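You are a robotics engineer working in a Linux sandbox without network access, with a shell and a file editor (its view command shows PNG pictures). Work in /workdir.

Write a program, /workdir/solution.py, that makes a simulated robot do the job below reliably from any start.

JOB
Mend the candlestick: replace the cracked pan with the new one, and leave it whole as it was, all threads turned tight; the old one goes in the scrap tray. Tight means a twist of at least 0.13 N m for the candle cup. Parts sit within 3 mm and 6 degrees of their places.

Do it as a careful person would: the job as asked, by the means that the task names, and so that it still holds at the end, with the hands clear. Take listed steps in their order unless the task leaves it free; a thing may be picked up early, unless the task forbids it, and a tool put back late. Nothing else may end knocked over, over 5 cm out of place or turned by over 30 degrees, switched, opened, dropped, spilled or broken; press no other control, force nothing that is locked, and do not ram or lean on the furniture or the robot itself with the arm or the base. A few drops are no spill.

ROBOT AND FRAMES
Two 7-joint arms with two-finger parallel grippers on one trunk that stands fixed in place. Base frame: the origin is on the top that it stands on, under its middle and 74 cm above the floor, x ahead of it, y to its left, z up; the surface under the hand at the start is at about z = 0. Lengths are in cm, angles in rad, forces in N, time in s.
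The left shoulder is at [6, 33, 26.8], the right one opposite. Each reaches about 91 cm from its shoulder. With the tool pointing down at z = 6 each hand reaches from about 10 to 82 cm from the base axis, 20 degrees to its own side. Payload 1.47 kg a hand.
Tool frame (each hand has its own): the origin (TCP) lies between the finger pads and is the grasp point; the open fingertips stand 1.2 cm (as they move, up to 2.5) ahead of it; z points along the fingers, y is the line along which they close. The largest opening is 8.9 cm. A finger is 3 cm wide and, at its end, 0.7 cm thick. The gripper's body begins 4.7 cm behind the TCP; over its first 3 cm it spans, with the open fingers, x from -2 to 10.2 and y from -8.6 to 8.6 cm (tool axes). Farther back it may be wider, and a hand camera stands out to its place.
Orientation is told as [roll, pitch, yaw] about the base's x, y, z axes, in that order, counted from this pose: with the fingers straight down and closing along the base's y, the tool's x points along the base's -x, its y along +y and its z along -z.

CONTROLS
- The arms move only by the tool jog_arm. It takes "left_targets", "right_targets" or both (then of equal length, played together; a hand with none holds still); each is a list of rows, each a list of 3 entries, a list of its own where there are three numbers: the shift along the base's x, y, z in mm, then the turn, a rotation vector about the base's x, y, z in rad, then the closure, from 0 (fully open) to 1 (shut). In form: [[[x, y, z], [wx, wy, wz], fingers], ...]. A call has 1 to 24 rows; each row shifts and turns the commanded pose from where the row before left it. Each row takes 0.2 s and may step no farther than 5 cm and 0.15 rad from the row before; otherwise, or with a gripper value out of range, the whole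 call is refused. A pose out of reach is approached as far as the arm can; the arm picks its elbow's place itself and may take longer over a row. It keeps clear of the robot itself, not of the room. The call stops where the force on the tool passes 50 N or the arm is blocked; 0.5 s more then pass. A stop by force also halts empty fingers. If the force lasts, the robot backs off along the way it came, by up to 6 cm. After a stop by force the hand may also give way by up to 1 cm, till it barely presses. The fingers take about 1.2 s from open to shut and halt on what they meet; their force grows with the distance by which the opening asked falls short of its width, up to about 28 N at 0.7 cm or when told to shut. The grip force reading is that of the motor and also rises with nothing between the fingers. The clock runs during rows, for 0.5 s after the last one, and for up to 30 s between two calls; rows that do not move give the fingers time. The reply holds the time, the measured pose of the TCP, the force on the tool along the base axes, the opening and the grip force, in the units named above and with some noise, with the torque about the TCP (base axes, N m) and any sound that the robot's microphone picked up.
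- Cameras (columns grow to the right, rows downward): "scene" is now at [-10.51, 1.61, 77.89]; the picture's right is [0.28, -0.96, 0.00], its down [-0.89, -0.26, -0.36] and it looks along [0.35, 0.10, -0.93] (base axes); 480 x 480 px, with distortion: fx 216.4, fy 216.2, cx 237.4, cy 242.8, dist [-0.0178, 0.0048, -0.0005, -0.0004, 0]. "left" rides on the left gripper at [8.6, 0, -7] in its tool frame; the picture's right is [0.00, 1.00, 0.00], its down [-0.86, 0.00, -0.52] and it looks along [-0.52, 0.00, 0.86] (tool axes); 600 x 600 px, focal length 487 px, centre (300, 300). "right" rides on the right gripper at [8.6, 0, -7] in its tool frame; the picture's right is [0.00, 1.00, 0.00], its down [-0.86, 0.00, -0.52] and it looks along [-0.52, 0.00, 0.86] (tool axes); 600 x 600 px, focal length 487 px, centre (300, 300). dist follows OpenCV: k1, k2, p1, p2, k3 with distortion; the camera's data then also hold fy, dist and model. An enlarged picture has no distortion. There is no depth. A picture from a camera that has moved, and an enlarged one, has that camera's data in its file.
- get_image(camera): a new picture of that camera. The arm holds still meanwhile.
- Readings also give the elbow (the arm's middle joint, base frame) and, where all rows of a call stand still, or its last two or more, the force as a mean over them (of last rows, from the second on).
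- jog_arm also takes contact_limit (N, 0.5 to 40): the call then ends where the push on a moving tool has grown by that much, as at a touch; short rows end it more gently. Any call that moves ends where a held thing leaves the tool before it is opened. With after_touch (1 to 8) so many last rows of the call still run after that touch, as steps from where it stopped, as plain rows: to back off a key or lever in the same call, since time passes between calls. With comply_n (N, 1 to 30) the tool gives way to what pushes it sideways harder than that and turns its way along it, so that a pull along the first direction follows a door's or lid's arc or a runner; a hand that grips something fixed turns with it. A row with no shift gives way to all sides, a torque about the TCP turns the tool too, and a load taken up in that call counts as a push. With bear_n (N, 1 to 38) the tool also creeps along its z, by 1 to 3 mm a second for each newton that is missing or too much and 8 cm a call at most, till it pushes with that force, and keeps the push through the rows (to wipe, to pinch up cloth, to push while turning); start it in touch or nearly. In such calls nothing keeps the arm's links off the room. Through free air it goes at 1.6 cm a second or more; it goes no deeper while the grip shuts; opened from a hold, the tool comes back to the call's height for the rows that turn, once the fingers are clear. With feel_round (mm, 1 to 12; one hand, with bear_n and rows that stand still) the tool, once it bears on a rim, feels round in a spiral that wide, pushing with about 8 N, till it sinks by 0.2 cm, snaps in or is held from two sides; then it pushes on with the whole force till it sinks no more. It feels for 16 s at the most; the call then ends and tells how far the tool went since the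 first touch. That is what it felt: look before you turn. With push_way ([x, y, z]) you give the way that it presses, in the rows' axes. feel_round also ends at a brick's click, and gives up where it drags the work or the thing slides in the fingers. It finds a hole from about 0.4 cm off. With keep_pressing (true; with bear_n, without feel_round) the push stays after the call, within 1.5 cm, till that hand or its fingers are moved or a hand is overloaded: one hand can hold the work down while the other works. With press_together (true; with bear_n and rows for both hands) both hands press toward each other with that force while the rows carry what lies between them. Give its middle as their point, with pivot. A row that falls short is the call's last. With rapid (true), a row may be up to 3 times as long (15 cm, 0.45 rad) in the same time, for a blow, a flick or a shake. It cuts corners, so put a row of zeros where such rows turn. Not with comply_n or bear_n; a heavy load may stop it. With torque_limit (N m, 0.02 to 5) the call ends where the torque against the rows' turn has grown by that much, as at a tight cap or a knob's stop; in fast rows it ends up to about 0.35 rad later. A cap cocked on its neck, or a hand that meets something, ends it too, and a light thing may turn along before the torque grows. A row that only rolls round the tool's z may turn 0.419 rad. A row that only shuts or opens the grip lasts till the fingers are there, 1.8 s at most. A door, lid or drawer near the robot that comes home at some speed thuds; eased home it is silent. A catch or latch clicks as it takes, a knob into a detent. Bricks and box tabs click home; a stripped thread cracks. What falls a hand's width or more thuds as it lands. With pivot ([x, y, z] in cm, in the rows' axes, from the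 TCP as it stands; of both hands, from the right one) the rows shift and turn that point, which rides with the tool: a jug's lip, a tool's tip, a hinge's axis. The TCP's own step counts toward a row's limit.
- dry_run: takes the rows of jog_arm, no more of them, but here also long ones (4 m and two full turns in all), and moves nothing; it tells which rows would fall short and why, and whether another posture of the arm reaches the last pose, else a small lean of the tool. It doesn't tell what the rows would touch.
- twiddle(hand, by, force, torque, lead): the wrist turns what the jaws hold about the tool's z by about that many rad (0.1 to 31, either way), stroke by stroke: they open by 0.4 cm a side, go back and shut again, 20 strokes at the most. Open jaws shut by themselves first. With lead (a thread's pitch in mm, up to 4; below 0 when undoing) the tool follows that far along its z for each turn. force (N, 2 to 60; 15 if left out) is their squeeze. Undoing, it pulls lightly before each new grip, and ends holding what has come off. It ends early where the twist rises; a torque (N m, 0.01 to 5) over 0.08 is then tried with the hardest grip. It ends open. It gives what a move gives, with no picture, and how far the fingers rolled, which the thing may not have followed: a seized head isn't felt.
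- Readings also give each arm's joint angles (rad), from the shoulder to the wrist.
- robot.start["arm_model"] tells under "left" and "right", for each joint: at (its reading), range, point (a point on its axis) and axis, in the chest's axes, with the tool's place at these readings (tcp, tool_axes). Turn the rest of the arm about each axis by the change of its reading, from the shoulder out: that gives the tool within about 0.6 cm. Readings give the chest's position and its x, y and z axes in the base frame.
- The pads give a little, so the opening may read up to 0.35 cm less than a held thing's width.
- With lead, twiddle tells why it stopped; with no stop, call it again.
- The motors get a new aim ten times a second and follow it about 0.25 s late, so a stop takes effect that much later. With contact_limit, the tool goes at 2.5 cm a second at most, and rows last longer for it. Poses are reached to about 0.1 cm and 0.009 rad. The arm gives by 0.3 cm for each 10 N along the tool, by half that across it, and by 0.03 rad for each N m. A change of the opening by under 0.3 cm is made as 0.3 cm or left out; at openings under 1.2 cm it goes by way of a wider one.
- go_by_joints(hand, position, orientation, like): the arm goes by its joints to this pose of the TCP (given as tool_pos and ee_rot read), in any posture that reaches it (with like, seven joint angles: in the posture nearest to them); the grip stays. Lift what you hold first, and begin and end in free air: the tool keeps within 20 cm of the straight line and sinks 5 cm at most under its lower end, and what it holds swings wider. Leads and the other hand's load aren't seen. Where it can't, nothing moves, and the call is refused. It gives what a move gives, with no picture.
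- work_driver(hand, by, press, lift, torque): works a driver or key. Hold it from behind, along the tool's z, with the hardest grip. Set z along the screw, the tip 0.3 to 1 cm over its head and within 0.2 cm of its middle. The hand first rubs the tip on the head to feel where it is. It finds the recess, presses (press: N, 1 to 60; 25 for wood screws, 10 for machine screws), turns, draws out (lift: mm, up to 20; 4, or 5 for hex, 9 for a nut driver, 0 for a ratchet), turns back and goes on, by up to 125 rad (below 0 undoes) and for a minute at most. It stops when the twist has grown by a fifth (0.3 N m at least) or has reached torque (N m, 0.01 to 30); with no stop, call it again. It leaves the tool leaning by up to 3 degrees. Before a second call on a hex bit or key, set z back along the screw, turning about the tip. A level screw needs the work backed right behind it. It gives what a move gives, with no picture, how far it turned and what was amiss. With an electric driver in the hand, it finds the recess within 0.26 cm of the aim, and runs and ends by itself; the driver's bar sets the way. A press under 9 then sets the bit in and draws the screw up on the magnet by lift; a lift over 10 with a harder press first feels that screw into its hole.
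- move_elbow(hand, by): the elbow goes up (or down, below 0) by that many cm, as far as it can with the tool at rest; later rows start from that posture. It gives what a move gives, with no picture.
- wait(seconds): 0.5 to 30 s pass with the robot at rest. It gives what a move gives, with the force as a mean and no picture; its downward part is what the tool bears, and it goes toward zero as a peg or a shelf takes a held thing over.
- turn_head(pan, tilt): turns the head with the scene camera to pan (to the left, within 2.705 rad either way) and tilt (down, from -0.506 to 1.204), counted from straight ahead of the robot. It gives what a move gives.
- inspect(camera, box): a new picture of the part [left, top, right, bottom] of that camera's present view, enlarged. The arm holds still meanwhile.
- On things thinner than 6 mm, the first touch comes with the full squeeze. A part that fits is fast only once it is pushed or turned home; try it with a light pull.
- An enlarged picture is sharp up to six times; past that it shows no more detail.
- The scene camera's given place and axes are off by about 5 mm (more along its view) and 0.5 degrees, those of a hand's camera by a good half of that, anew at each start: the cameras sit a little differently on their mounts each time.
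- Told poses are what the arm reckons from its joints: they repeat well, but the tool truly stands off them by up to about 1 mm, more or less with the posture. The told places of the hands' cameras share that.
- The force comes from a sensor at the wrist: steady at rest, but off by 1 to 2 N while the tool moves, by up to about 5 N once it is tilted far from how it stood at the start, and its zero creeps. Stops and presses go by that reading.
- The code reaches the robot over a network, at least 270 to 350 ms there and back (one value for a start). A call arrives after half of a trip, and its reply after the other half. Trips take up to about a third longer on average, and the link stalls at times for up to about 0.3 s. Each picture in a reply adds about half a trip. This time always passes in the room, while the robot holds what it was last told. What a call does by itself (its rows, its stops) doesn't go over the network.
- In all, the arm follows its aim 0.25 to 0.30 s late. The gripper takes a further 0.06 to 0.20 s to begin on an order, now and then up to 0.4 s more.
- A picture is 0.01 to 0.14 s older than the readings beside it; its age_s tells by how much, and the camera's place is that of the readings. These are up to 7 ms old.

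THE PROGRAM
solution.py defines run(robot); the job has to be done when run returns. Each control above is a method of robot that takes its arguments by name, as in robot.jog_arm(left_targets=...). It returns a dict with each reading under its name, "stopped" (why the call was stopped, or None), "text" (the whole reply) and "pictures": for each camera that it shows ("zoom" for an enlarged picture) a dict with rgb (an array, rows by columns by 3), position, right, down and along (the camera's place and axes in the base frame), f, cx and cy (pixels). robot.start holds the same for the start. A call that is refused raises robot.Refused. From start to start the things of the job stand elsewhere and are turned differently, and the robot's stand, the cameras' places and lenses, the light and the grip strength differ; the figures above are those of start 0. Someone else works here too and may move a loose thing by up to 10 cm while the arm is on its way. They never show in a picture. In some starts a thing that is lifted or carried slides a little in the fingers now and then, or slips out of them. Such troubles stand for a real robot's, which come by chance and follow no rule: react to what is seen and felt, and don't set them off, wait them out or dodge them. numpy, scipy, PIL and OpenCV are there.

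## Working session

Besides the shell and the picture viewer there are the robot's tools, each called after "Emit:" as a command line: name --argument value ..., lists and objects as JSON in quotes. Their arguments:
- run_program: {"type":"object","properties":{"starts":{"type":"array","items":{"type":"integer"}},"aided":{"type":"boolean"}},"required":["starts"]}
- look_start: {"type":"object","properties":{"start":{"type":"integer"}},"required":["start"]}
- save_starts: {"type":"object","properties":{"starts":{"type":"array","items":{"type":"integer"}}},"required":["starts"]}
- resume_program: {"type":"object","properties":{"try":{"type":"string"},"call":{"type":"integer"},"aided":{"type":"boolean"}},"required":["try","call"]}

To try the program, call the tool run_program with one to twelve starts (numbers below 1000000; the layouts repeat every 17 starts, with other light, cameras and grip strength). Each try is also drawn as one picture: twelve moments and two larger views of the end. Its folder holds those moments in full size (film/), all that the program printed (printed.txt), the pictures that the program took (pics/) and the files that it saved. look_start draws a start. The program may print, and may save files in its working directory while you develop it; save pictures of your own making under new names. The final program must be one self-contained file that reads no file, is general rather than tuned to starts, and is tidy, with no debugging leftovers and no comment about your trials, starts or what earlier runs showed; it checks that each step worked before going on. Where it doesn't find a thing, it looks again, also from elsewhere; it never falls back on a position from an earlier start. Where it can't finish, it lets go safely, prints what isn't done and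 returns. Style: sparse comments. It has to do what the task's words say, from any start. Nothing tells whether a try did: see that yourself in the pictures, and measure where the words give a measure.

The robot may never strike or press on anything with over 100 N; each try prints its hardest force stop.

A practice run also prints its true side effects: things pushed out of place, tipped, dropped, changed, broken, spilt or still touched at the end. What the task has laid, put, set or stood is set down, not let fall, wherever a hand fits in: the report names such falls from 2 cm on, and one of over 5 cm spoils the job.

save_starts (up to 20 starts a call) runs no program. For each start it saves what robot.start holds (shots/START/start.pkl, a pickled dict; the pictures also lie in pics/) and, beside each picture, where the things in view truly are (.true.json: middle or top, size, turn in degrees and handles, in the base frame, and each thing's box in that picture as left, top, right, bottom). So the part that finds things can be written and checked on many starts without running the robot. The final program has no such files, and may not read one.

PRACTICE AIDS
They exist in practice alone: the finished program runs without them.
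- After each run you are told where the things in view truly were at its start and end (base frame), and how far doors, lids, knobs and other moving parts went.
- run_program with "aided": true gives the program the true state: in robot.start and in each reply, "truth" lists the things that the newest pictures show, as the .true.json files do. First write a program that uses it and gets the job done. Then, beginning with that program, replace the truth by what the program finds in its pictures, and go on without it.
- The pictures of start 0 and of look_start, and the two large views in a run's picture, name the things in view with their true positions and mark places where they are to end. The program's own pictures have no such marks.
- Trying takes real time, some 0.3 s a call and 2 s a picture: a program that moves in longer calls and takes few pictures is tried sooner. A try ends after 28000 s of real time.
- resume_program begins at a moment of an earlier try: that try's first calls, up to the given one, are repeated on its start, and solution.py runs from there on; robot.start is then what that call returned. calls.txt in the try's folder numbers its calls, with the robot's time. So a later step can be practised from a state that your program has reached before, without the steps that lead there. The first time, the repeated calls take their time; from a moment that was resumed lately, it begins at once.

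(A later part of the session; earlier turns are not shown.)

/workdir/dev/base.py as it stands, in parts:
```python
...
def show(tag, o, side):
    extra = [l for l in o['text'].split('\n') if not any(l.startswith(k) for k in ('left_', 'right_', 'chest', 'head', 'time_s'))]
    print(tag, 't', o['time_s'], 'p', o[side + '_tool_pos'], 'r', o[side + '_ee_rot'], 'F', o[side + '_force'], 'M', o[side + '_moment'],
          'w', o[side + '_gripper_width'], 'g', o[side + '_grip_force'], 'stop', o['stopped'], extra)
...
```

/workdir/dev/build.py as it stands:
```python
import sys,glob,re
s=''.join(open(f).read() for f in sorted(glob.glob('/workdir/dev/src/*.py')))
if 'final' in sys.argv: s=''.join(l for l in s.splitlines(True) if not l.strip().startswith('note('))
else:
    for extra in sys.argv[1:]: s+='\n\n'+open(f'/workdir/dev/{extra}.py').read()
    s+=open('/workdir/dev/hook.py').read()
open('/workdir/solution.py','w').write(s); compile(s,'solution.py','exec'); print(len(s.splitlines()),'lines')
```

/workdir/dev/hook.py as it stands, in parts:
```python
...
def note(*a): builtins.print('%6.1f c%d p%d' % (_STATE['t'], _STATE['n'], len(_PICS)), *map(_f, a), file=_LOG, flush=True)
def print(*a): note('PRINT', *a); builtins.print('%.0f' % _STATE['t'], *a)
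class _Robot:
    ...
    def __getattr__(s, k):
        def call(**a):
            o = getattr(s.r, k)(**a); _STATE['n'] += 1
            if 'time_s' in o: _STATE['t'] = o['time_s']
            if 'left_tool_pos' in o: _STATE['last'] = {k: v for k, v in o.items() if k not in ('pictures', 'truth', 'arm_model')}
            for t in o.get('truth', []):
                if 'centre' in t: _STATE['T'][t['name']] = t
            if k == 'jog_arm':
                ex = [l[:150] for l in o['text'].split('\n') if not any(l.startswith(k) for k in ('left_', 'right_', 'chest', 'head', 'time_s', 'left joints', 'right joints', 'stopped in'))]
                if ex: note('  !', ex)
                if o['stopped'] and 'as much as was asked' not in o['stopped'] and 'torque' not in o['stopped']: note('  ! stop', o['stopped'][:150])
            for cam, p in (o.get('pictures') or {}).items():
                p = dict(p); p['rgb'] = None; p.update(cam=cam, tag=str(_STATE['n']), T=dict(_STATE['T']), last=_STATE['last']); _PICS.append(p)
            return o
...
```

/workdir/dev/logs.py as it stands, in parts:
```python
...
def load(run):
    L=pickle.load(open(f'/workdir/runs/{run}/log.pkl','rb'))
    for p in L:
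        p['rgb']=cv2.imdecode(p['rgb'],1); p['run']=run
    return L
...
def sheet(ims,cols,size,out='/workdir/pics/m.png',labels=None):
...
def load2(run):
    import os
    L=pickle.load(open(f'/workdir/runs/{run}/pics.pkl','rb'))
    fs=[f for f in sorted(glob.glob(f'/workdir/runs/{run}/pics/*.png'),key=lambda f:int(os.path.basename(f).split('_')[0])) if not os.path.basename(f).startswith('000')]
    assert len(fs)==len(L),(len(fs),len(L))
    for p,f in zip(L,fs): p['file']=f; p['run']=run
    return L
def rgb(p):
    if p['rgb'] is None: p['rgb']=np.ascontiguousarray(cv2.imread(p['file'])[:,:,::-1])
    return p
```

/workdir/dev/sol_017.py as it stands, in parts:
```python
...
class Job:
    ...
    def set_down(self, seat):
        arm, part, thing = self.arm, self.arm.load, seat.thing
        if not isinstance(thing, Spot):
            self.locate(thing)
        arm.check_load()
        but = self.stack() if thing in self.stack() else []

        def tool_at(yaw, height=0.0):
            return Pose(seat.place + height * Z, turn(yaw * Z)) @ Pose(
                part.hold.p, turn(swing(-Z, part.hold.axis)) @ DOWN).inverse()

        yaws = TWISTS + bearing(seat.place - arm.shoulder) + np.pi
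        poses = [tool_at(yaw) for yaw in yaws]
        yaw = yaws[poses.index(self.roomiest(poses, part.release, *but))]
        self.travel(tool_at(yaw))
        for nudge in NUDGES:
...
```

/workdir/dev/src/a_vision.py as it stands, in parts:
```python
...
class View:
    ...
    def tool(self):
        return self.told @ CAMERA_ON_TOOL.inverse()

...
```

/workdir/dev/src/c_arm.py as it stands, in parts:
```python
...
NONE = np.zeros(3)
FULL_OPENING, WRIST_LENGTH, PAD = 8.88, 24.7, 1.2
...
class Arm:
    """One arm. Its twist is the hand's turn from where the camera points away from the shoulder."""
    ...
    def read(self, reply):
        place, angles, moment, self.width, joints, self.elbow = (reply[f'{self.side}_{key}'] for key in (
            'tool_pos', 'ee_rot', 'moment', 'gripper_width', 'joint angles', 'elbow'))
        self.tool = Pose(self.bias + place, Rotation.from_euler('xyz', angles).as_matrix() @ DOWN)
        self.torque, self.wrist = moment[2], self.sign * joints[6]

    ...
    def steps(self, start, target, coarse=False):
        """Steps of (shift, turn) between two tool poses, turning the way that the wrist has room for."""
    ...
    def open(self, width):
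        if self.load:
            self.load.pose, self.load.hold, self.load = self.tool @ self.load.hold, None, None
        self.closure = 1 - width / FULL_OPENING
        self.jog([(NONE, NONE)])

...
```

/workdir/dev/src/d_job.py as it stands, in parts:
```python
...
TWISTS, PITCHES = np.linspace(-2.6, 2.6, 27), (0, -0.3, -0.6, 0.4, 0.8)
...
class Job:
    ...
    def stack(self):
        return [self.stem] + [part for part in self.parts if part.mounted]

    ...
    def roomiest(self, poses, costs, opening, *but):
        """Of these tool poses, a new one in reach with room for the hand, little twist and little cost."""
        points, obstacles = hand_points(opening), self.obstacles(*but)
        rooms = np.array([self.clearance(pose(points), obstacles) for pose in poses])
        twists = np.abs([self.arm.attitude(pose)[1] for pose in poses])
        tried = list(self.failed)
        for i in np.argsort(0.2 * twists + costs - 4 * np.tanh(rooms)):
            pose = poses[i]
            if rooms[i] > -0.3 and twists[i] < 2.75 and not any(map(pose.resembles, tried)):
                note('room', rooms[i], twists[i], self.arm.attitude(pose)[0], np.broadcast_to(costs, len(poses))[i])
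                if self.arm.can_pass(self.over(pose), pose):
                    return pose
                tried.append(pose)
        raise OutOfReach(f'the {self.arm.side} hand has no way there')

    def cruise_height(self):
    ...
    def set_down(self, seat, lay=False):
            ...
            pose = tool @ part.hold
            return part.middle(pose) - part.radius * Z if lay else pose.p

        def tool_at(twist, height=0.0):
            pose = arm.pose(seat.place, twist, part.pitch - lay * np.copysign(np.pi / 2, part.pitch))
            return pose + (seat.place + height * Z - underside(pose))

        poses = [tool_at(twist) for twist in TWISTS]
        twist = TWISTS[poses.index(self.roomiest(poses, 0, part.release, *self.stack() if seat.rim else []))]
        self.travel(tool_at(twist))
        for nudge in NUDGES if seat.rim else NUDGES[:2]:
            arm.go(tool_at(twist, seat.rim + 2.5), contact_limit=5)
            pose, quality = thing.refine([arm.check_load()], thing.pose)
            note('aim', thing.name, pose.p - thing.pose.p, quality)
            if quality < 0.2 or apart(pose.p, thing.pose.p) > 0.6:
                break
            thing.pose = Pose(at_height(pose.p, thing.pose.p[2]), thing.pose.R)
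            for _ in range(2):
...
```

```bash
cd /workdir && python - <<'E'
def sub(path, old, new):
    s=open(path).read(); assert s.count(old)==1,(path,old,s.count(old)); open(path,'w').write(s.replace(old,new))
D='dev/src/d_job.py'
sub(D,'''        twist = TWISTS[poses.index(self.roomiest(poses, 0, part.release, *self.stack() if seat.rim else []))]
''','''        but = self.stack() if thing in self.stack() else []
        twist = TWISTS[poses.index(self.roomiest(poses, 0, part.release, *but))]
''')
sub(D,'''                tried.append(pose)
        raise OutOfReach''','''                tried.append(pose)
        self.failed.clear()
        raise OutOfReach''')
sub('dev/hook.py',"            if k == 'jog_arm':\n","""            for sd in 'left', 'right':
                e = o.get(sd + '_elbow')
                if e is not None and abs(e[1]) > 60 and k != 'get_image': note('  ! elbow far', sd, e)
            if k == 'jog_arm':
""")
E
cat > dev/x_drop.py <<'E'
# Development only: lets the load go at a random moment of a carry, to practise the recovery.
_jog, _persist = Arm.jog, Job.persist
_DROP = {'left': None, 'rng': None}
DROP_P = dict(take_candle_out=0.5, take_cup_off=0.5, scrap_old_pan=0.5, fit_new_pan=0.6, screw_cup_on=0.6, put_candle_in=0.5)
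def persist(self, step):
    if _DROP['rng'] is None:
        _DROP['rng'] = np.random.default_rng(int(abs(sum(self.robot.start['pictures']['scene']['position'])) * 1e4) + SEED)
    rng = _DROP['rng']
    _DROP['left'] = rng.uniform(0.0, 1.0) if rng.random() < DROP_P.get(step.__name__, 0) else None
    return _persist(self, step)
def jog(self, steps, **limits):
    way = sum(s[0] for s in steps)
    if self.load and _DROP['left'] is not None and not limits and np.hypot(*way[:2]) > 5:
        i = int(_DROP['left'] * (len(steps) + 1)); _DROP['left'] = None
        rows = self.rows(steps[:i] + steps[i:i + 3] + [(NONE, NONE)] * max(0, i + 3 - len(steps)))
        key, = rows
        for r in rows[key][i:]: r[2] = 1 - (self.load.width + 1.2) / FULL_OPENING
        for k in range(0, len(rows[key]), 24): self.read(self.robot.jog_arm(**{key: rows[key][k:k + 24]}))
        note('DROP', self.load.name, self.tool.p)
        return _jog(self, [(NONE, NONE)])
    return _jog(self, steps, **limits)
Arm.jog, Job.persist = jog, persist
SEED = 0
E
python dev/build.py x_drop
```

```text
1332 lines
```

Emit:
run_program --starts '[101,102,103,104,105,106,107,108]'

```text
start 101: the program ran to its end; ended at 2643 s after 1591 calls; force stops 0; side effects: none; picture: runs/024_start101/film.png
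truly, at the start (base frame, cm): candlestick stem middle [31.8, -7.6, 7.6], turned -46.0 degrees; new pan middle [19.7, 11.0, 1.6], turned -56.0 degrees; red candle middle [31.8, -7.6, 21.0], turned -46.0 degrees; candle cup middle [31.8, -7.6, 15.3], turned -46.0 degrees; cracked pan middle [31.8, -7.6, 13.4], turned -46.0 degrees; scrap tray top [26.5, -30.6, 1.3], turned -93.0 degrees; mirror leaflet middle [62.9, -7.0, 81.3], turned -90.0 degrees; scrap tray middle [26.5, -30.6, 2.2], turned -93.0 degrees
truly, at the end (base frame, cm): candlestick stem middle [31.8, -7.7, 7.6], turned -46.0 degrees; new pan middle [31.8, -7.6, 13.4], turned -108.0 degrees; red candle middle [38.4, 6.9, 6.8], turned -39.0 degrees; candle cup middle [23.8, 8.2, 2.3], turned 36.0 degrees; cracked pan middle [26.3, -30.5, 2.0], turned 9.0 degrees; scrap tray top [26.5, -30.6, 1.3], turned -93.0 degrees; scrap tray middle [26.5, -30.6, 2.2], turned -93.0 degrees
420 The candle cup slipped out of the fingers.
772 The candle cup does not stay in its place.
1082 The candle cup does not stay in its place.
1394 The candle cup does not stay in its place.
1705 The candle cup does not stay in its place.
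2016 The candle cup does not stay in its place.
2327 The candle cup does not stay in its place.
2639 The candle cup does not stay in its place.
2639 Not done: screw cup on, put candle in

start 102: the program ran to its end; ended at 2723 s after 1646 calls; force stops 0; side effects: cs cracked was dropped, not set down; picture: runs/024_start102/film.png
truly, at the start (base frame, cm): candlestick stem middle [20.4, 3.6, 7.6], turned -83.0 degrees; new pan middle [24.7, 31.3, 1.6], turned -53.0 degrees; red candle middle [20.4, 3.6, 21.0], turned -83.0 degrees; candle cup middle [20.4, 3.6, 15.3], turned -83.0 degrees; cracked pan middle [20.4, 3.6, 13.4], turned -83.0 degrees; scrap tray top [22.4, -12.4, 1.3], turned -91.0 degrees; candlestick leaflet middle [52.5, 0.5, 13.3], turned -88.0 degrees
truly, at the end (base frame, cm): candlestick stem middle [20.4, 3.6, 7.6], turned -83.0 degrees; new pan middle [20.3, 3.6, 13.4], turned -127.0 degrees; red candle middle [32.8, 25.5, 6.8], turned -35.0 degrees; candle cup middle [35.6, 11.2, 2.3], turned 31.0 degrees; cracked pan middle [21.9, -9.7, 2.0], turned -51.0 degrees; scrap tray top [22.4, -12.4, 1.3], turned -91.0 degrees
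306 The cracked pan slipped out of the fingers.
368 The new pan slipped out of the fingers.
506 The candle cup slipped out of the fingers.
852 The candle cup does not stay in its place.
1164 The candle cup does not stay in its place.
1475 The candle cup does not stay in its place.
1786 The candle cup does not stay in its place.
2097 The candle cup does not stay in its place.
2408 The candle cup does not stay in its place.
2719 The candle cup does not stay in its place.
2719 Not done: screw cup on, put candle in

start 103: the program ran to its end; ended at 994 s after 584 calls; force stops 0; side effects: none; picture: runs/024_start103/film.png
truly, at the start (base frame, cm): candlestick stem middle [36.2, -4.1, 7.6], turned -112.0 degrees; new pan middle [31.3, 9.4, 1.6], turned 134.0 degrees; red candle middle [36.2, -4.1, 21.0], turned -112.0 degrees; candle cup middle [36.2, -4.1, 15.3], turned -112.0 degrees; cracked pan middle [36.2, -4.1, 13.4], turned -112.0 degrees; scrap tray top [19.3, -12.6, 1.3], turned 179.0 degrees; candlestick leaflet middle [60.3, -15.9, 13.3], turned -88.0 degrees; candlestick project board middle [31.7, -9.8, 1.5], turned -94.0 degrees; scrap tray middle [19.3, -12.6, 2.2], turned 179.0 degrees
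truly, at the end (base frame, cm): candlestick stem middle [36.3, -4.2, 7.6], turned -113.0 degrees; new pan middle [36.3, -4.3, 13.4], turned -17.0 degrees; red candle middle [36.3, -4.2, 21.0], turned 118.0 degrees; candle cup middle [36.3, -4.2, 15.3], turned 96.0 degrees; cracked pan middle [19.2, -12.7, 2.0], turned -146.0 degrees; scrap tray top [19.3, -12.6, 1.3], turned 179.0 degrees
249 The candle cup slipped out of the fingers.
361 The new pan slipped out of the fingers.
490 The candle cup slipped out of the fingers.
816 The candle slipped out of the fingers.
868 The hand met something on its way.
968 The candlestick is mended.
994 While clearing away: the hand met something on its way.

start 104: the program ran to its end; ended at 1620 s after 1152 calls; force stops 0; side effects: cs cracked was dropped, not set down; picture: runs/024_start104/film.png
truly, at the start (base frame, cm): candlestick stem middle [23.9, -2.6, 7.6], turned -127.0 degrees; new pan middle [29.7, 16.8, 1.6], turned -167.0 degrees; red candle middle [23.9, -2.6, 21.0], turned -127.0 degrees; candle cup middle [23.9, -2.6, 15.3], turned -127.0 degrees; cracked pan middle [23.9, -2.6, 13.4], turned -127.0 degrees; scrap tray top [25.3, -23.5, 1.3], turned -92.0 degrees; scrap tray middle [25.3, -23.5, 2.2], turned -92.0 degrees; candlestick project board middle [29.8, -5.6, 1.5], turned -92.0 degrees; candlestick leaflet middle [59.0, 0.8, 13.3], turned -86.0 degrees
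truly, at the end (base frame, cm): candlestick stem middle [23.9, -2.6, 7.6], turned -127.0 degrees; new pan middle [29.7, 16.8, 1.6], turned -167.0 degrees; red candle middle [25.0, 12.3, 1.8], turned -144.0 degrees; candle cup middle [45.6, -12.1, 2.2], turned 20.0 degrees; cracked pan middle [26.9, -14.2, 1.6], turned -151.0 degrees; scrap tray top [25.3, -23.6, 1.3], turned -92.0 degrees
86 The candle slipped out of the fingers.
226 The candle cup slipped out of the fingers.
358 The candle cup is not to be seen.
494 The candle cup is not to be seen.
585 The cracked pan slipped out of the fingers.
725 The cracked pan is not to be seen.
879 The cracked pan is not to be seen.
1028 The cracked pan is not to be seen.
1170 The cracked pan is not to be seen.
1314 The cracked pan is not to be seen.
1467 The cracked pan is not to be seen.
1614 The cracked pan is not to be seen.
1614 Not done: scrap old pan, fit new pan, screw cup on, put candle in

start 105: the program ran to its end; ended at 1001 s after 588 calls; force stops 0; side effects: cs candle is still touched; picture: runs/024_start105/film.png
truly, at the start (base frame, cm): candlestick stem middle [26.1, 0.7, 7.6], turned -90.0 degrees; new pan middle [24.9, 20.3, 1.6], turned -100.0 degrees; red candle middle [26.1, 0.7, 21.0], turned -90.0 degrees; candle cup middle [26.1, 0.7, 15.3], turned -90.0 degrees; cracked pan middle [26.1, 0.7, 13.4], turned -90.0 degrees; scrap tray top [23.7, -21.5, 1.3], turned -100.0 degrees; scrap tray middle [23.7, -21.5, 2.2], turned -100.0 degrees; candlestick project board middle [30.8, -4.5, 1.5], turned -100.0 degrees
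truly, at the end (base frame, cm): candlestick stem middle [26.1, 0.6, 7.6], turned -90.0 degrees; new pan middle [26.2, 0.6, 13.4], turned -105.0 degrees; red candle middle [29.5, 54.1, 35.9], turned -108.0 degrees; candle cup middle [26.1, 0.6, 15.3], turned -40.0 degrees; cracked pan middle [23.7, -21.6, 2.0], turned -23.0 degrees; scrap tray top [23.7, -21.5, 1.3], turned -100.0 degrees
87 The candle slipped out of the fingers.
365 The new pan slipped out of the fingers.
501 The candle cup slipped out of the fingers.
814 The candle slipped out of the fingers.
880 The hand met something on its way.
896 The hand met something on its way.
912 The hand met something on its way.
929 The hand met something on its way.
945 The hand met something on its way.
961 The hand met something on its way.
977 The hand met something on its way.
977 Not done: put candle in
994 While clearing away: the hand met something on its way.

start 106: the program ran to its end; ended at 822 s after 511 calls; force stops 0; side effects: none; picture: runs/024_start106/film.png
truly, at the start (base frame, cm): candlestick stem middle [37.6, 1.2, 7.6], turned -128.0 degrees; new pan middle [21.3, 11.2, 1.6], turned 78.0 degrees; red candle middle [37.6, 1.2, 21.0], turned -128.0 degrees; candle cup middle [37.6, 1.2, 15.3], turned -128.0 degrees; cracked pan middle [37.6, 1.2, 13.4], turned -128.0 degrees; scrap tray top [27.9, -16.1, 1.3], turned -89.0 degrees; scrap tray middle [27.9, -16.1, 2.2], turned -89.0 degrees; candlestick leaflet middle [57.9, -2.3, 13.3], turned -90.0 degrees; candlestick project board middle [31.7, 2.0, 1.5], turned -89.0 degrees; mirror leaflet middle [62.9, 3.0, 81.3], turned -90.0 degrees
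truly, at the end (base frame, cm): candlestick stem middle [37.7, 1.2, 7.6], turned -128.0 degrees; new pan middle [37.7, 1.2, 13.4], turned 28.0 degrees; red candle middle [37.7, 1.2, 21.0], turned 134.0 degrees; candle cup middle [37.7, 1.2, 15.3], turned 135.0 degrees; cracked pan middle [27.8, -16.1, 2.0], turned -112.0 degrees; scrap tray top [28.0, -16.1, 1.3], turned -89.0 degrees
82 The candle slipped out of the fingers.
465 The candle cup slipped out of the fingers.
817 The candlestick is mended.

start 107: the program ran to its end; ended at 583 s after 349 calls; force stops 0; side effects: none; picture: runs/024_start107/film.png
truly, at the start (base frame, cm): candlestick stem middle [35.2, 8.9, 7.6], turned -104.0 degrees; new pan middle [23.3, 9.2, 1.6], turned 153.0 degrees; red candle middle [35.2, 8.9, 21.0], turned -104.0 degrees; candle cup middle [35.2, 8.9, 15.3], turned -104.0 degrees; cracked pan middle [35.2, 8.9, 13.4], turned -104.0 degrees; scrap tray top [27.8, -11.3, 1.3], turned -91.0 degrees; scrap tray middle [27.8, -11.3, 2.2], turned -91.0 degrees; candlestick leaflet middle [58.4, 0.5, 13.3], turned -89.0 degrees; candlestick project board middle [32.2, 6.6, 1.5], turned -91.0 degrees
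truly, at the end (base frame, cm): candlestick stem middle [35.3, 8.9, 7.6], turned -102.0 degrees; new pan middle [35.2, 8.9, 13.4], turned 145.0 degrees; red candle middle [41.2, 18.8, 1.8], turned -151.0 degrees; candle cup middle [47.7, -7.2, 1.5], turned 179.0 degrees; cracked pan middle [27.5, -11.3, 2.0], turned -70.0 degrees; scrap tray top [27.8, -11.3, 1.3], turned -91.0 degrees
88 The candle slipped out of the fingers.
227 The candle cup slipped out of the fingers.
434 The candle cup slipped out of the fingers.
474 The left hand has no way there.
492 The right hand has no way there.
508 The left hand has no way there.
526 The right hand has no way there.
542 The left hand has no way there.
560 The right hand has no way there.
576 The left hand has no way there.
576 Not done: screw cup on, put candle in

start 108: the program ran to its end; ended at 1006 s after 607 calls; force stops 0; side effects: none; picture: runs/024_start108/film.png
truly, at the start (base frame, cm): candlestick stem middle [30.6, 6.6, 7.6], turned -105.0 degrees; new pan middle [24.1, 28.5, 1.6], turned 147.0 degrees; red candle middle [30.6, 6.6, 21.0], turned -105.0 degrees; candle cup middle [30.6, 6.6, 15.3], turned -105.0 degrees; cracked pan middle [30.6, 6.6, 13.4], turned -105.0 degrees; scrap tray top [23.5, -7.2, 1.3], turned -100.0 degrees; candlestick leaflet middle [61.9, 1.6, 13.3], turned -90.0 degrees; candlestick project board middle [30.5, 9.9, 1.5], turned -100.0 degrees
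truly, at the end (base frame, cm): candlestick stem middle [30.6, 6.4, 7.6], turned -108.0 degrees; new pan middle [30.6, 6.4, 13.4], turned 179.0 degrees; red candle middle [30.6, 6.4, 21.0], turned 44.0 degrees; candle cup middle [30.6, 6.4, 15.3], turned 76.0 degrees; cracked pan middle [23.1, -7.1, 2.0], turned 12.0 degrees; scrap tray top [23.5, -7.2, 1.3], turned -100.0 degrees
87 The candle slipped out of the fingers.
219 The candle cup slipped out of the fingers.
336 The new pan slipped out of the fingers.
518 The candle cup slipped out of the fingers.
556 The candle cup slipped out of the fingers.
881 The candle slipped out of the fingers.
1000 The candlestick is mended.
```

```bash
cd /workdir && cat > dev/show.sh <<'E'
#!/bin/bash
# show.sh run from count
grep -v -E " (cup \[|tighten|elbow|stud|blob)" runs/$1/log.txt | awk -v t=$2 '$1+0>=t' | cut -c1-${4:-150} | head -$3
E
chmod +x dev/show.sh; dev/show.sh 024_start101 415 32; echo; dev/show.sh 024_start102 500 22; echo; dev/show.sh 024_start105 810 22; grep -h "elbow far" runs/024*/log.txt | head -20
```

```text
 415.1 c258 p84 room 9.968 0.001 [ 0.01  0.   -0.  ] 0
 419.6 c261 p84 PRINT The candle cup slipped out of the fingers.
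 436.2 c274 p90 examine candlestick [31.82 -7.6   0.9 ] 0.000 0.709 [-0.   -0.02  0.  ]
 457.3 c292 p99 room 1.419 2.680 [ 0. -0.  0.] 5.609
 488.1 c306 p102 room 5.090 0.000 [-0. -0.  0.] 0
 500.3 c310 p103 aim board [0. 0. 0.] 1
 506.6 c315 p105 lowered candle cup True -0.315 [-0.01 -0.   -0.31]
 519.7 c324 p108 room 4.998 0.016 [ 0. -0.  0.] 5.369
 544.2 c337 p111 room 5.184 0.000 [-0.02 -0.02  0.  ] 0
 552.6 c341 p112 aim board [0. 0. 0.] 1
 558.8 c346 p114 lowered candle cup True -0.089 [ 0.03 -0.02 -0.09]
 571.9 c355 p117 room 4.962 0.004 [ 0. -0.  0.] 5.321
 596.1 c368 p120 room 5.265 0.000 [-0.02 -0.01  0.  ] 0
 604.5 c372 p121 aim board [0. 0. 0.] 1
 610.8 c377 p123 lowered candle cup True -0.085 [-0.03  0.01 -0.09]
 623.8 c386 p126 room 5.023 0.008 [ 0. -0.  0.] 5.450
 648.2 c399 p129 room 5.133 0.000 [-0.01 -0.01  0.  ] 0
 656.6 c403 p130 aim board [0. 0. 0.] 1
 663.0 c408 p132 lowered candle cup True -0.210 [-0.05 -0.   -0.21]
 675.9 c417 p135 room 5.053 0.000 [ 0. -0.  0.] 5.319
 700.0 c430 p138 room 5.303 0.000 [-0.03 -0.02  0.  ] 0
 708.5 c434 p139 aim board [0. 0. 0.] 1
 714.9 c439 p141 lowered candle cup True -0.124 [ 0.04  0.03 -0.12]
 727.8 c448 p144 room 5.020 0.009 [ 0. -0.  0.] 5.463
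 751.9 c461 p147 room 5.125 0.000 [-0.01 -0.01  0.  ] 0
 760.4 c465 p148 aim board [0. 0. 0.] 1
 766.6 c470 p150 lowered candle cup True -0.217 [ 0.01 -0.01 -0.22]
 771.5 c473 p150 PRINT The candle cup does not stay in its place.
 779.5 c479 p153 room 4.954 0.013 [ 0. -0.  0.] 5.443
 803.5 c492 p156 room 5.179 0.000 [-0.01 -0.01  0.  ] 0
 812.0 c496 p157 aim board [0. 0. 0.] 1
 818.3 c501 p159 lowered candle cup True -0.219 [-0.01 -0.04 -0.22]

 500.1 c313 p102 room 7.719 0.001 [-0. -0.  0.] 0
 503.7 c316 p102   ! (heard: thud)
 505.6 c317 p102 PRINT The candle cup slipped out of the fingers.
 522.2 c330 p108 examine candlestick [20.44  3.57  0.9 ] 0.000 0.707 [0.01 0.04 0.  ]
 544.2 c349 p117 room 2.045 1.318 [-0. -0.  0.] 5.366
 571.9 c362 p120 room 2.768 0.407 [-0.01 -0.01  0.  ] 0
 581.6 c366 p121 aim board [0. 0. 0.] 1
 587.9 c371 p123 lowered candle cup True -0.179 [ 0.04 -0.07 -0.18]
 600.4 c380 p126 room 2.606 0.404 [ 0. -0.  0.] 5.657
 625.1 c393 p129 room 2.519 0.407 [ 0.03  0.02 -0.  ] 0
 633.5 c397 p130 aim board [0. 0. 0.] 1
 639.6 c402 p132 lowered candle cup True -0.170 [-0.02 -0.04 -0.17]
 651.9 c411 p135 room 2.789 0.411 [ 0. -0.  0.] 5.548
 676.5 c424 p138 room 2.576 0.407 [ 0.02  0.01 -0.  ] 0
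 684.9 c428 p139 aim board [0. 0. 0.] 1
 690.9 c433 p141 lowered candle cup True -0.208 [ 0.03 -0.04 -0.21]
 703.4 c442 p144 room 2.619 0.403 [ 0. -0.  0.] 5.534
 728.1 c455 p147 room 2.627 0.407 [ 0.01  0.01 -0.  ] 0
 736.7 c459 p148 aim board [0. 0. 0.] 1
 742.9 c464 p150 lowered candle cup True -0.235 [ 0.05 -0.03 -0.24]
 755.3 c473 p153 room 2.502 0.401 [ 0. -0.  0.] 5.506
 780.1 c486 p156 room 2.563 0.407 [ 0.02  0.01 -0.  ] 0

 811.9 c510 p161   ! (heard: thud)
 811.9 c510 p161 DROP candle [41.52  8.97 29.09]
 813.5 c511 p161 PRINT The candle slipped out of the fingers.
 821.1 c518 p164 examine candle [42.23 15.97  5.39] 108.906 0.670 [0.71 7.   4.49]
 828.0 c524 p167 examine candle [42.27 15.94  5.59] 109.917 0.642 [ 0.04 -0.03  0.2 ]
 828.0 c524 p167 holds candle [16.13 15.33 -9.53] 109.917
 828.0 c524 p167 room 0.678 1.876 [ 0.77 -0.2   0.  ] 4.750
 844.8 c530 p168 reach candle [-0.04  0.04  0.11] 0.636 [-0.07  0.02  0.02]
 848.7 c532 p169 reach candle [-0.15 -0.23  0.46] 0.488 [ 0.   -0.04 -0.05]
 859.1 c538 p170 room 2.557 0.415 [-0.44 -0.11  0.  ] 0
 877.4 c543 p171 aim board [0. 0. 0.] 1
 879.9 c544 p171 PRINT The hand met something on its way.
 879.9 c544 p171 room 2.557 0.415 [-0.44 -0.11  0.  ] 0
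 893.7 c549 p172 aim board [0. 0. 0.] 1
 896.2 c550 p172 PRINT The hand met something on its way.
 896.2 c550 p172 room 2.557 0.415 [-0.44 -0.11  0.  ] 0
 910.0 c555 p173 aim board [0. 0. 0.] 1
 912.4 c556 p173 PRINT The hand met something on its way.
 912.4 c556 p173 room 2.557 0.415 [-0.44 -0.11  0.  ] 0
 926.3 c561 p174 aim board [0. 0. 0.] 1
 928.6 c562 p174 PRINT The hand met something on its way.
 928.6 c562 p174 room 2.557 0.415 [-0.44 -0.11  0.  ] 0
 868.1 c531 p166   ! elbow far left (6.490 62.390 21.900)
 870.9 c534 p166   ! elbow far left (12.990 61.810 24.210)
 872.0 c535 p166   ! elbow far left (12.610 61.800 23.400)
 880.0 c536 p166   ! elbow far left (6.310 62.380 22.300)
 882.2 c538 p167   ! elbow far left (6.500 62.400 22.310)
 883.8 c540 p168   ! elbow far left (6.600 62.410 22.300)
 886.0 c542 p169   ! elbow far left (6.600 62.410 22.300)
 887.7 c543 p169   ! elbow far left (6.600 62.410 22.300)
 889.6 c544 p169   ! elbow far left (6.600 62.500 22.610)
 895.4 c545 p169   ! elbow far left (9.180 62.400 23.500)
 993.7 c584 p181   ! elbow far left (3.400 61.890 33.610)
```

```bash
cd /workdir && sed -i 's/" (cup \\\[|tighten|elbow|stud|blob)"/"p[0-9]+ +(cup \\[|tighten|elbow|stud|blob|aim board|! elbow)"/' dev/show.sh; dev/show.sh 024_start101 415 26; echo;  dev/show.sh 024_start107 430 22; echo; dev/show.sh 024_start103 815 30
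```

```text
 415.1 c258 p84 held candle cup [-0.04 -0.03  4.15] -0.496 0.673 3.000
 415.1 c258 p84 room 9.968 0.001 [ 0.01  0.   -0.  ] 0
 417.9 c260 p84 DROP candle cup [31.85 -7.73 21.41]
 419.6 c261 p84 PRINT The candle cup slipped out of the fingers.
 428.7 c268 p87 examine candle cup [32.03 -8.13  1.38] 75.666 0.225 [ 0.16 -0.43  0.48]
 436.2 c274 p90 examine candlestick [31.82 -7.6   0.9 ] 0.000 0.709 [-0.   -0.02  0.  ]
 442.6 c280 p93 examine candle cup [32.27 -7.93  1.15] 88.152 0.277 [  0.45  -0.33 -11.95]
 457.3 c292 p99 examine candle cup [22.1   3.87  2.17] 89.957 0.616 [-2.77  1.32  1.27]
 457.3 c292 p99 holds candle cup [ -9.72  11.47 -11.43] 89.957
 457.3 c292 p99 room 1.419 2.680 [ 0. -0.  0.] 5.609
 475.2 c298 p100 reach candle cup [-0.07  0.02  0.25] 0.692 [ 0.   -0.04  0.02]
 478.2 c300 p101 reach candle cup [-0.03 -0.03  0.07] 0.567 [ 0.02 -0.06 -0.03]
 488.1 c306 p102 room 5.090 0.000 [-0. -0.  0.] 0
 506.6 c315 p105 lowered candle cup True -0.315 [-0.01 -0.   -0.31]
 519.7 c324 p108 examine candle cup [25.1   6.47  2.21] 88.604 0.629 [ 0.09 -0.01  0.1 ]
 519.7 c324 p108 holds candle cup [ -6.72  14.07 -11.39] 88.604
 519.7 c324 p108 room 4.998 0.016 [ 0. -0.  0.] 5.369
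 530.9 c329 p109 reach candle cup [ 0.02 -0.06  0.22] 0.684 [-0.07 -0.02 -0.02]
 534.0 c331 p110 reach candle cup [-0.01 -0.05  0.22] 0.551 [0.06 0.01 0.06]
 544.2 c337 p111 room 5.184 0.000 [-0.02 -0.02  0.  ] 0
 558.8 c346 p114 lowered candle cup True -0.089 [ 0.03 -0.02 -0.09]
 571.9 c355 p117 examine candle cup [25.1   6.43  2.22] 88.297 0.608 [ 0.05 -0.03 -0.12]
 571.9 c355 p117 holds candle cup [ -6.72  14.02 -11.38] 88.297
 571.9 c355 p117 room 4.962 0.004 [ 0. -0.  0.] 5.321
 583.1 c360 p118 reach candle cup [ 0.02 -0.05  0.23] 0.729 [-0.06  0.08  0.05]
 586.2 c362 p119 reach candle cup [ 0.02 -0.03  0.2 ] 0.558 [ 0.06 -0.   -0.01]

 431.8 c268 p91   ! (heard: thud)
 431.8 c268 p91 DROP candle cup [41.24 -9.73 20.52]
 433.6 c269 p91 PRINT The candle cup slipped out of the fingers.
 442.2 c276 p94 examine candle cup [ 40.75 -10.83   2.46] 87.283 0.139 [-0.46 -1.08  1.56]
 451.1 c282 p97 examine candlestick [35.3  9.   0.9] 0.000 0.667 [ 0. -0. -0.]
 458.1 c288 p100 examine candle cup [34.89  9.29  2.17] 85.180 0.181 [ -0.4    0.29 -10.93]
 474.2 c300 p106 examine candle cup [47.38 -9.23  0.81] 74.138 0.545 [-0.09 -0.73 -0.09]
 474.2 c300 p106 holds candle cup [ 12.08 -18.22 -12.79] 74.138
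 474.2 c300 p106 PRINT The left hand has no way there.
 491.8 c308 p109 examine candle cup [47.35 -9.14  0.77] 73.441 0.632 [-0.02  0.08 -0.04]
 491.8 c308 p109 holds candle cup [ 12.05 -18.14 -12.83] 73.441
 491.8 c308 p109 PRINT The right hand has no way there.
 508.3 c316 p112 examine candle cup [47.35 -9.2   0.76] 73.645 0.615 [-0.   -0.05 -0.01]
 508.3 c316 p112 holds candle cup [ 12.05 -18.19 -12.84] 73.645
 508.3 c316 p112 PRINT The left hand has no way there.
 525.8 c324 p115 examine candle cup [47.33 -9.13  0.76] 73.246 0.580 [-0.02  0.07  0.  ]
 525.8 c324 p115 holds candle cup [ 12.03 -18.12 -12.84] 73.246
 525.8 c324 p115 PRINT The right hand has no way there.
 542.5 c332 p118 examine candle cup [47.35 -9.2   0.79] 73.697 0.614 [ 0.02 -0.07  0.03]
 542.5 c332 p118 holds candle cup [ 12.05 -18.2  -12.81] 73.697
 542.5 c332 p118 PRINT The left hand has no way there.
 559.5 c340 p121 examine candle cup [47.33 -9.13  0.8 ] 73.301 0.641 [-0.02  0.07  0.01]

 815.8 c502 p157 PRINT The candle slipped out of the fingers.
 824.9 c509 p160 examine candle [30.4   5.73  2.  ] 91.495 0.722 [-5.94 10.06  1.1 ]
 832.2 c515 p163 examine candle [30.37  5.8   1.94] 90.169 0.759 [-0.03  0.07 -0.05]
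 832.2 c515 p163 holds candle [ -5.95  10.13 -13.12] 90.169
 832.2 c515 p163 room 0.525 0.980 [ 0.54 -0.23  0.  ] 4.810
 848.1 c520 p164 reach candle [-0.14 -0.26 -0.01] 0.707 [-0.01  0.06  0.03]
 850.8 c522 p165 reach candle [-0.19 -0.36 -0.04] 0.669 [ 0.02 -0.04 -0.01]
 861.3 c528 p166 room 4.054 0.860 [-0.99  0.05  0.  ] 0
 868.1 c531 p166   ! (the left upper arm leant on something, up to 132 N hardest press of base, trunk or arm so far: 126 N stops so far: 1)
 868.1 c531 p166   ! stop stopped in row 14 (left hand): the arm was blocked; the commanded pose is now the measured one
 868.1 c531 p166 PRINT The hand met something on its way.
 868.1 c531 p166 room 4.054 0.860 [-0.99  0.05  0.  ] 0
 868.1 c532 p166 room 5.844 1.275 [-0.89  0.44  0.  ] 0
 870.9 c534 p166   ! (the left upper arm leant on something, up to 5 N hardest press of base, trunk or arm so far: 126 N stops so far: 1)
 872.0 c535 p166   ! (hardest press of base, trunk or arm so far: 126 N stops so far: 1)
 880.0 c536 p166   ! (hardest press of base, trunk or arm so far: 126 N stops so far: 1)
 882.2 c538 p167   ! (hardest press of base, trunk or arm so far: 126 N stops so far: 1)
 883.8 c540 p168   ! (hardest press of base, trunk or arm so far: 126 N stops so far: 1)
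 886.0 c542 p169   ! (hardest press of base, trunk or arm so far: 126 N stops so far: 1)
 886.0 c542 p169 lowered candle True 0.071 [-0.02 -0.08  0.07]
 887.7 c543 p169   ! (hardest press of base, trunk or arm so far: 126 N stops so far: 1)
 889.6 c544 p169   ! (hardest press of base, trunk or arm so far: 126 N stops so far: 1)
 895.4 c545 p169   ! (hardest press of base, trunk or arm so far: 126 N stops so far: 1)
 898.3 c546 p169   ! (hardest press of base, trunk or arm so far: 126 N stops so far: 1)
 900.7 c548 p170   ! (hardest press of base, trunk or arm so far: 126 N stops so far: 1)
 903.2 c550 p171   ! (hardest press of base, trunk or arm so far: 126 N stops so far: 1)
 903.2 c551 p172 examine candle [25.86 11.32  0.86] 0.223 0.785 [-0.03 -0.04 -0.12]
 903.2 c551 p172 holds candle [-10.45  15.65 -14.2 ] 0.223
 903.2 c551 p172 room 5.350 0.000 [ 0. -0.  0.] 0.167
 905.5 c553 p172   ! (hardest press of base, trunk or arm so far: 126 N stops so far: 1)
```

```bash
cd /workdir && ls shots | head -30 | tr '\n' ' '; python - <<'E'
import json,glob,os
for s in range(17):
    fs=glob.glob(f'shots/{s}/**/*scene*.true.json',recursive=True)
    if not fs: continue
    T=json.load(open(fs[0])); T=T if isinstance(T,list) else T.get('things',T)
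    print(s,[(t['name'][-14:],t.get('centre',t.get('top')),t.get('size')) for t in T if any(k in t['name'] for k in('leaflet','board'))])
E
grep -n "dry_run" runs/024_start103/calls.txt | tail -3 | cut -c1-600
```

```text
0 1 10 11 12 13 14 15 16 2 3 4 5 6 7 8 9 0 [('estick leaflet', [52.5, 0.5, 13.3], [42.0, 19.3, 26.5]), (' project board', [26.6, 5.5, 1.5], [54.0, 26.0, 2.9])]
1 [(' project board', [31.7, -9.8, 1.5], [54.0, 26.0, 2.9]), ('estick leaflet', [60.3, -15.9, 13.3], [42.0, 19.3, 26.5])]
2 []
3 [(' project board', [30.8, -4.5, 1.5], [54.0, 26.0, 2.9]), ('estick leaflet', [61.5, -3.0, 13.3], [42.0, 19.3, 26.5])]
4 [('estick leaflet', [57.9, -2.3, 13.3], [42.0, 19.3, 26.5]), ('mirror leaflet', [62.9, 3.0, 81.3], [42.0, 19.3, 26.5]), (' project board', [31.7, 2.0, 1.5], [54.0, 26.0, 2.9])]
5 [('mirror leaflet', [62.9, 3.0, 81.3], [42.0, 19.3, 26.5]), (' project board', [32.1, 6.7, 1.5], [54.0, 26.0, 2.9]), ('estick leaflet', [58.4, 0.5, 13.3], [42.0, 19.3, 26.5])]
6 [(' project board', [30.5, 9.9, 1.5], [54.0, 26.0, 2.9])]
7 [('estick leaflet', [55.9, 3.5, 13.3], [42.0, 19.3, 26.5]), (' project board', [27.3, 6.7, 1.5], [54.0, 26.0, 2.9])]
8 [('estick leaflet', [56.7, -1.8, 13.3], [42.0, 19.3, 26.5])]
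9 [('estick leaflet', [52.2, -2.8, 13.3], [42.0, 19.3, 26.5]), (' project board', [26.0, -2.3, 1.5], [54.0, 26.0, 2.9])]
10 [('estick leaflet', [58.7, 13.2, 13.3], [42.0, 19.3, 26.5])]
11 [(' project board', [30.8, -1.8, 1.5], [54.0, 26.0, 2.9]), ('estick leaflet', [59.6, -7.5, 13.3], [42.0, 19.3, 26.5])]
12 [(' project board', [30.8, -3.5, 1.5], [54.0, 26.0, 2.9]), ('estick leaflet', [60.0, -0.8, 13.3], [42.0, 19.3, 26.5])]
13 [(' project board', [31.3, -4.3, 1.5], [54.0, 26.0, 2.9]), ('estick leaflet', [58.8, -8.0, 13.3], [42.0, 19.3, 26.5])]
14 [(' project board', [31.7, 0.3, 1.5], [54.0, 26.0, 2.9]), ('estick leaflet', [62.0, 2.4, 13.3], [42.0, 19.3, 26.5])]
15 [('estick leaflet', [60.5, 4.9, 13.3], [42.0, 19.3, 26.5]), (' project board', [30.6, 5.1, 1.5], [54.0, 26.0, 2.9])]
16 [('estick leaflet', [60.3, -15.9, 13.3], [42.0, 19.3, 26.5]), (' project board', [31.4, -12.8, 1.5], [54.0, 26.0, 2.9])]
533:533 868.8 s dry_run
552:552 904.2 s dry_run
565:565 933.7 s dry_run
```

View /workdir/runs/024_start103/film.png

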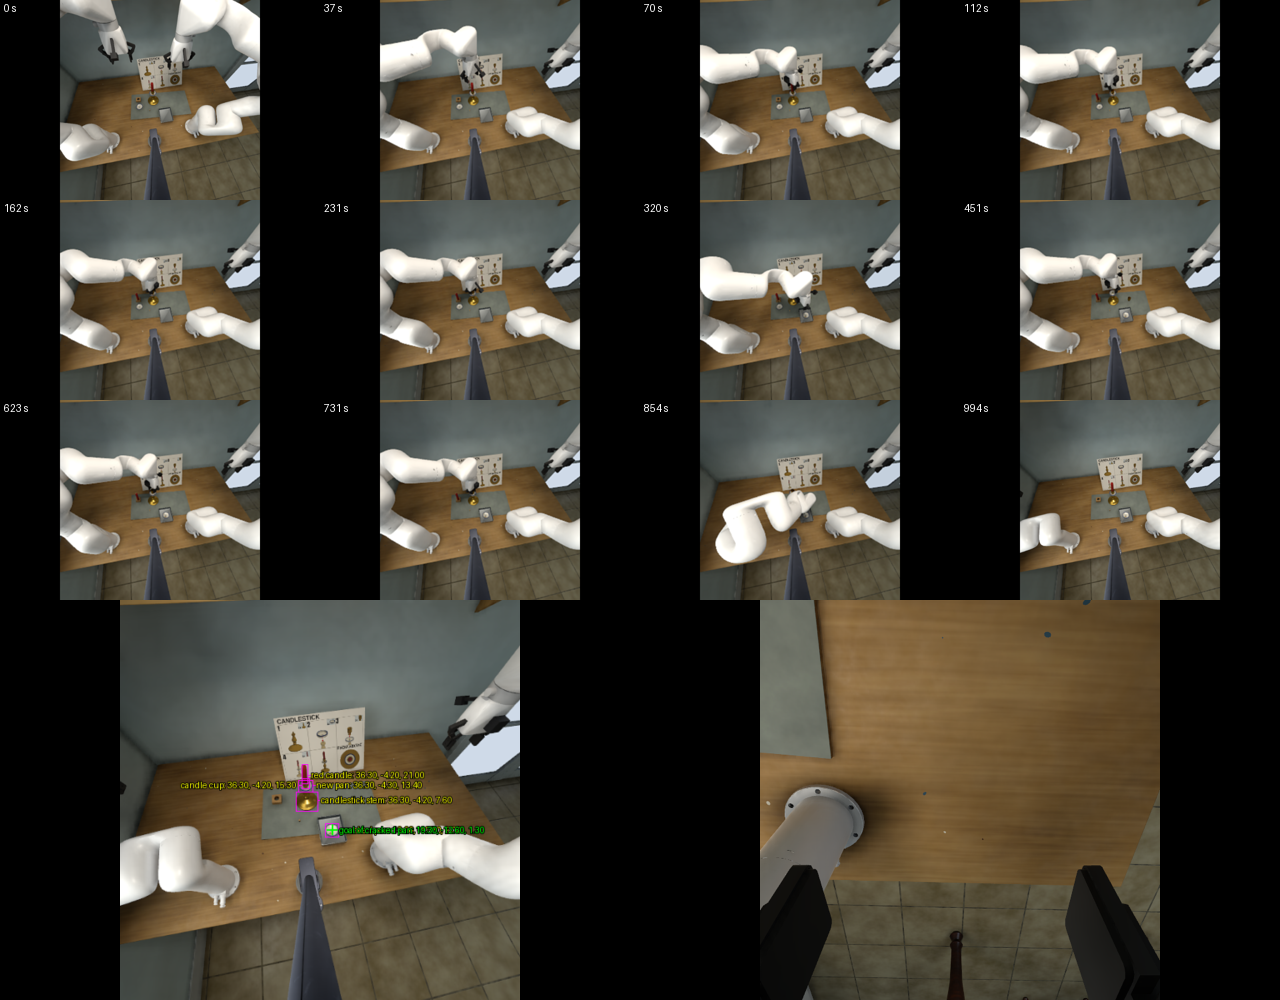

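```bash
cd /workdir && dev/show.sh 024_start104 224 60 | grep -v "elbow" | awk 'NR<=26 || /DROP/'; cat > /tmp/v.py <<'E'
import sys; sys.path[:0]=['dev']
from logs import *
ims=[];lab=[]
for run,idx in (('024_start105',[165,167,168,169]),('024_start107',[103,104,105,106])):
    L=load2(run)
    for i in idx: ims.append(rgb(L[i])['rgb']); lab.append(run[-3:]+' '+str(i))
sheet(ims,4,400,labels=lab)
E
python /tmp/v.py
```

```text
 224.4 c137 p44   ! (heard: thud)
 224.4 c137 p44 DROP candle cup [ 38.5  -12.05  21.44]
 226.1 c138 p44 PRINT The candle cup slipped out of the fingers.
 235.2 c145 p47 examine candle cup [ 38.42 -12.86   2.7 ] 87.714 0.134 [-0.09 -0.81  1.8 ]
 244.1 c151 p50 examine candlestick [23.8  -2.65  0.9 ] 0.000 0.695 [-0.01 -0.02 -0.  ]
 250.8 c157 p53 examine candle cup [23.55 -2.29  2.01] 88.021 0.205 [ -0.25   0.36 -11.09]
 267.3 c170 p59 examine candle cup [ 46.91 -12.29   1.74] 92.016 0.257 [2.15 0.01 0.84]
 275.1 c176 p62 examine candle cup [ 46.98 -12.29   1.19] 91.381 0.288 [1.96 0.51 0.29]
 282.9 c182 p65 examine candle cup [ 45.01 -12.55   0.36] 2.264 0.222 [ 1.    0.26 -0.54]
 301.5 c191 p69 examine candle cup [ 46.68 -12.24   2.88] 95.891 0.212 [3.43 0.01 1.98]
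 319.1 c203 p75 examine candle cup [ 46.61 -12.37   2.56] 101.173 0.229 [ 3.61 -0.87  1.66]
 340.0 c217 p81 examine candle cup [22.   -6.37  0.66] 1.596 0.107 [ 2.    3.13 -0.24]
 357.9 c229 p87 examine candle cup [26.74 -6.33  2.05] 106.962 0.159 [0.24 1.42 1.15]
 357.9 c229 p87 PRINT The candle cup is not to be seen.
 367.2 c235 p90 examine candle cup [ 38.39 -13.64   2.43] 87.920 0.129 [-0.13 -1.59  1.53]
 377.4 c242 p93 examine candlestick [23.8  -2.66  0.9 ] 0.000 0.694 [-0.   -0.01 -0.  ]
 384.2 c248 p96 examine candle cup [24.02 -3.16  1.41] 83.291 0.216 [  0.23  -0.5  -11.69]
 401.0 c261 p102 examine candle cup [ 42.93 -13.57   1.23] 89.213 0.216 [-1.08 -0.77  0.33]
 408.8 c267 p105 examine candle cup [ 42.71 -12.62   1.07] 99.032 0.290 [-3.31  0.18  0.17]
 416.6 c273 p108 examine candle cup [ 46.99 -12.18   1.19] 91.881 0.260 [2.22 0.12 0.29]
 436.5 c282 p112 examine candle cup [ 46.8  -12.16   2.45] 93.461 0.221 [3.55 0.09 1.55]
 452.7 c294 p118 examine candle cup [ 42.71 -12.64   1.43] 93.535 0.268 [-0.54 -1.39  0.53]
 475.9 c308 p124 examine candle cup [22.07 -6.51  0.72] 1.771 0.104 [ 2.07  2.74 -0.18]
 494.5 c321 p130 examine candle cup [24.68 -7.32  2.42] 112.404 0.144 [-1.82  0.43  1.52]
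 494.5 c321 p130 PRINT The candle cup is not to be seen.
 502.8 c327 p133 examine candle cup [ 38.41 -13.14   2.61] 87.445 0.132 [-0.1  -1.09  1.71]
 582.6 c384 p156 DROP cracked pan [ 24.32 -10.57  19.72]
```

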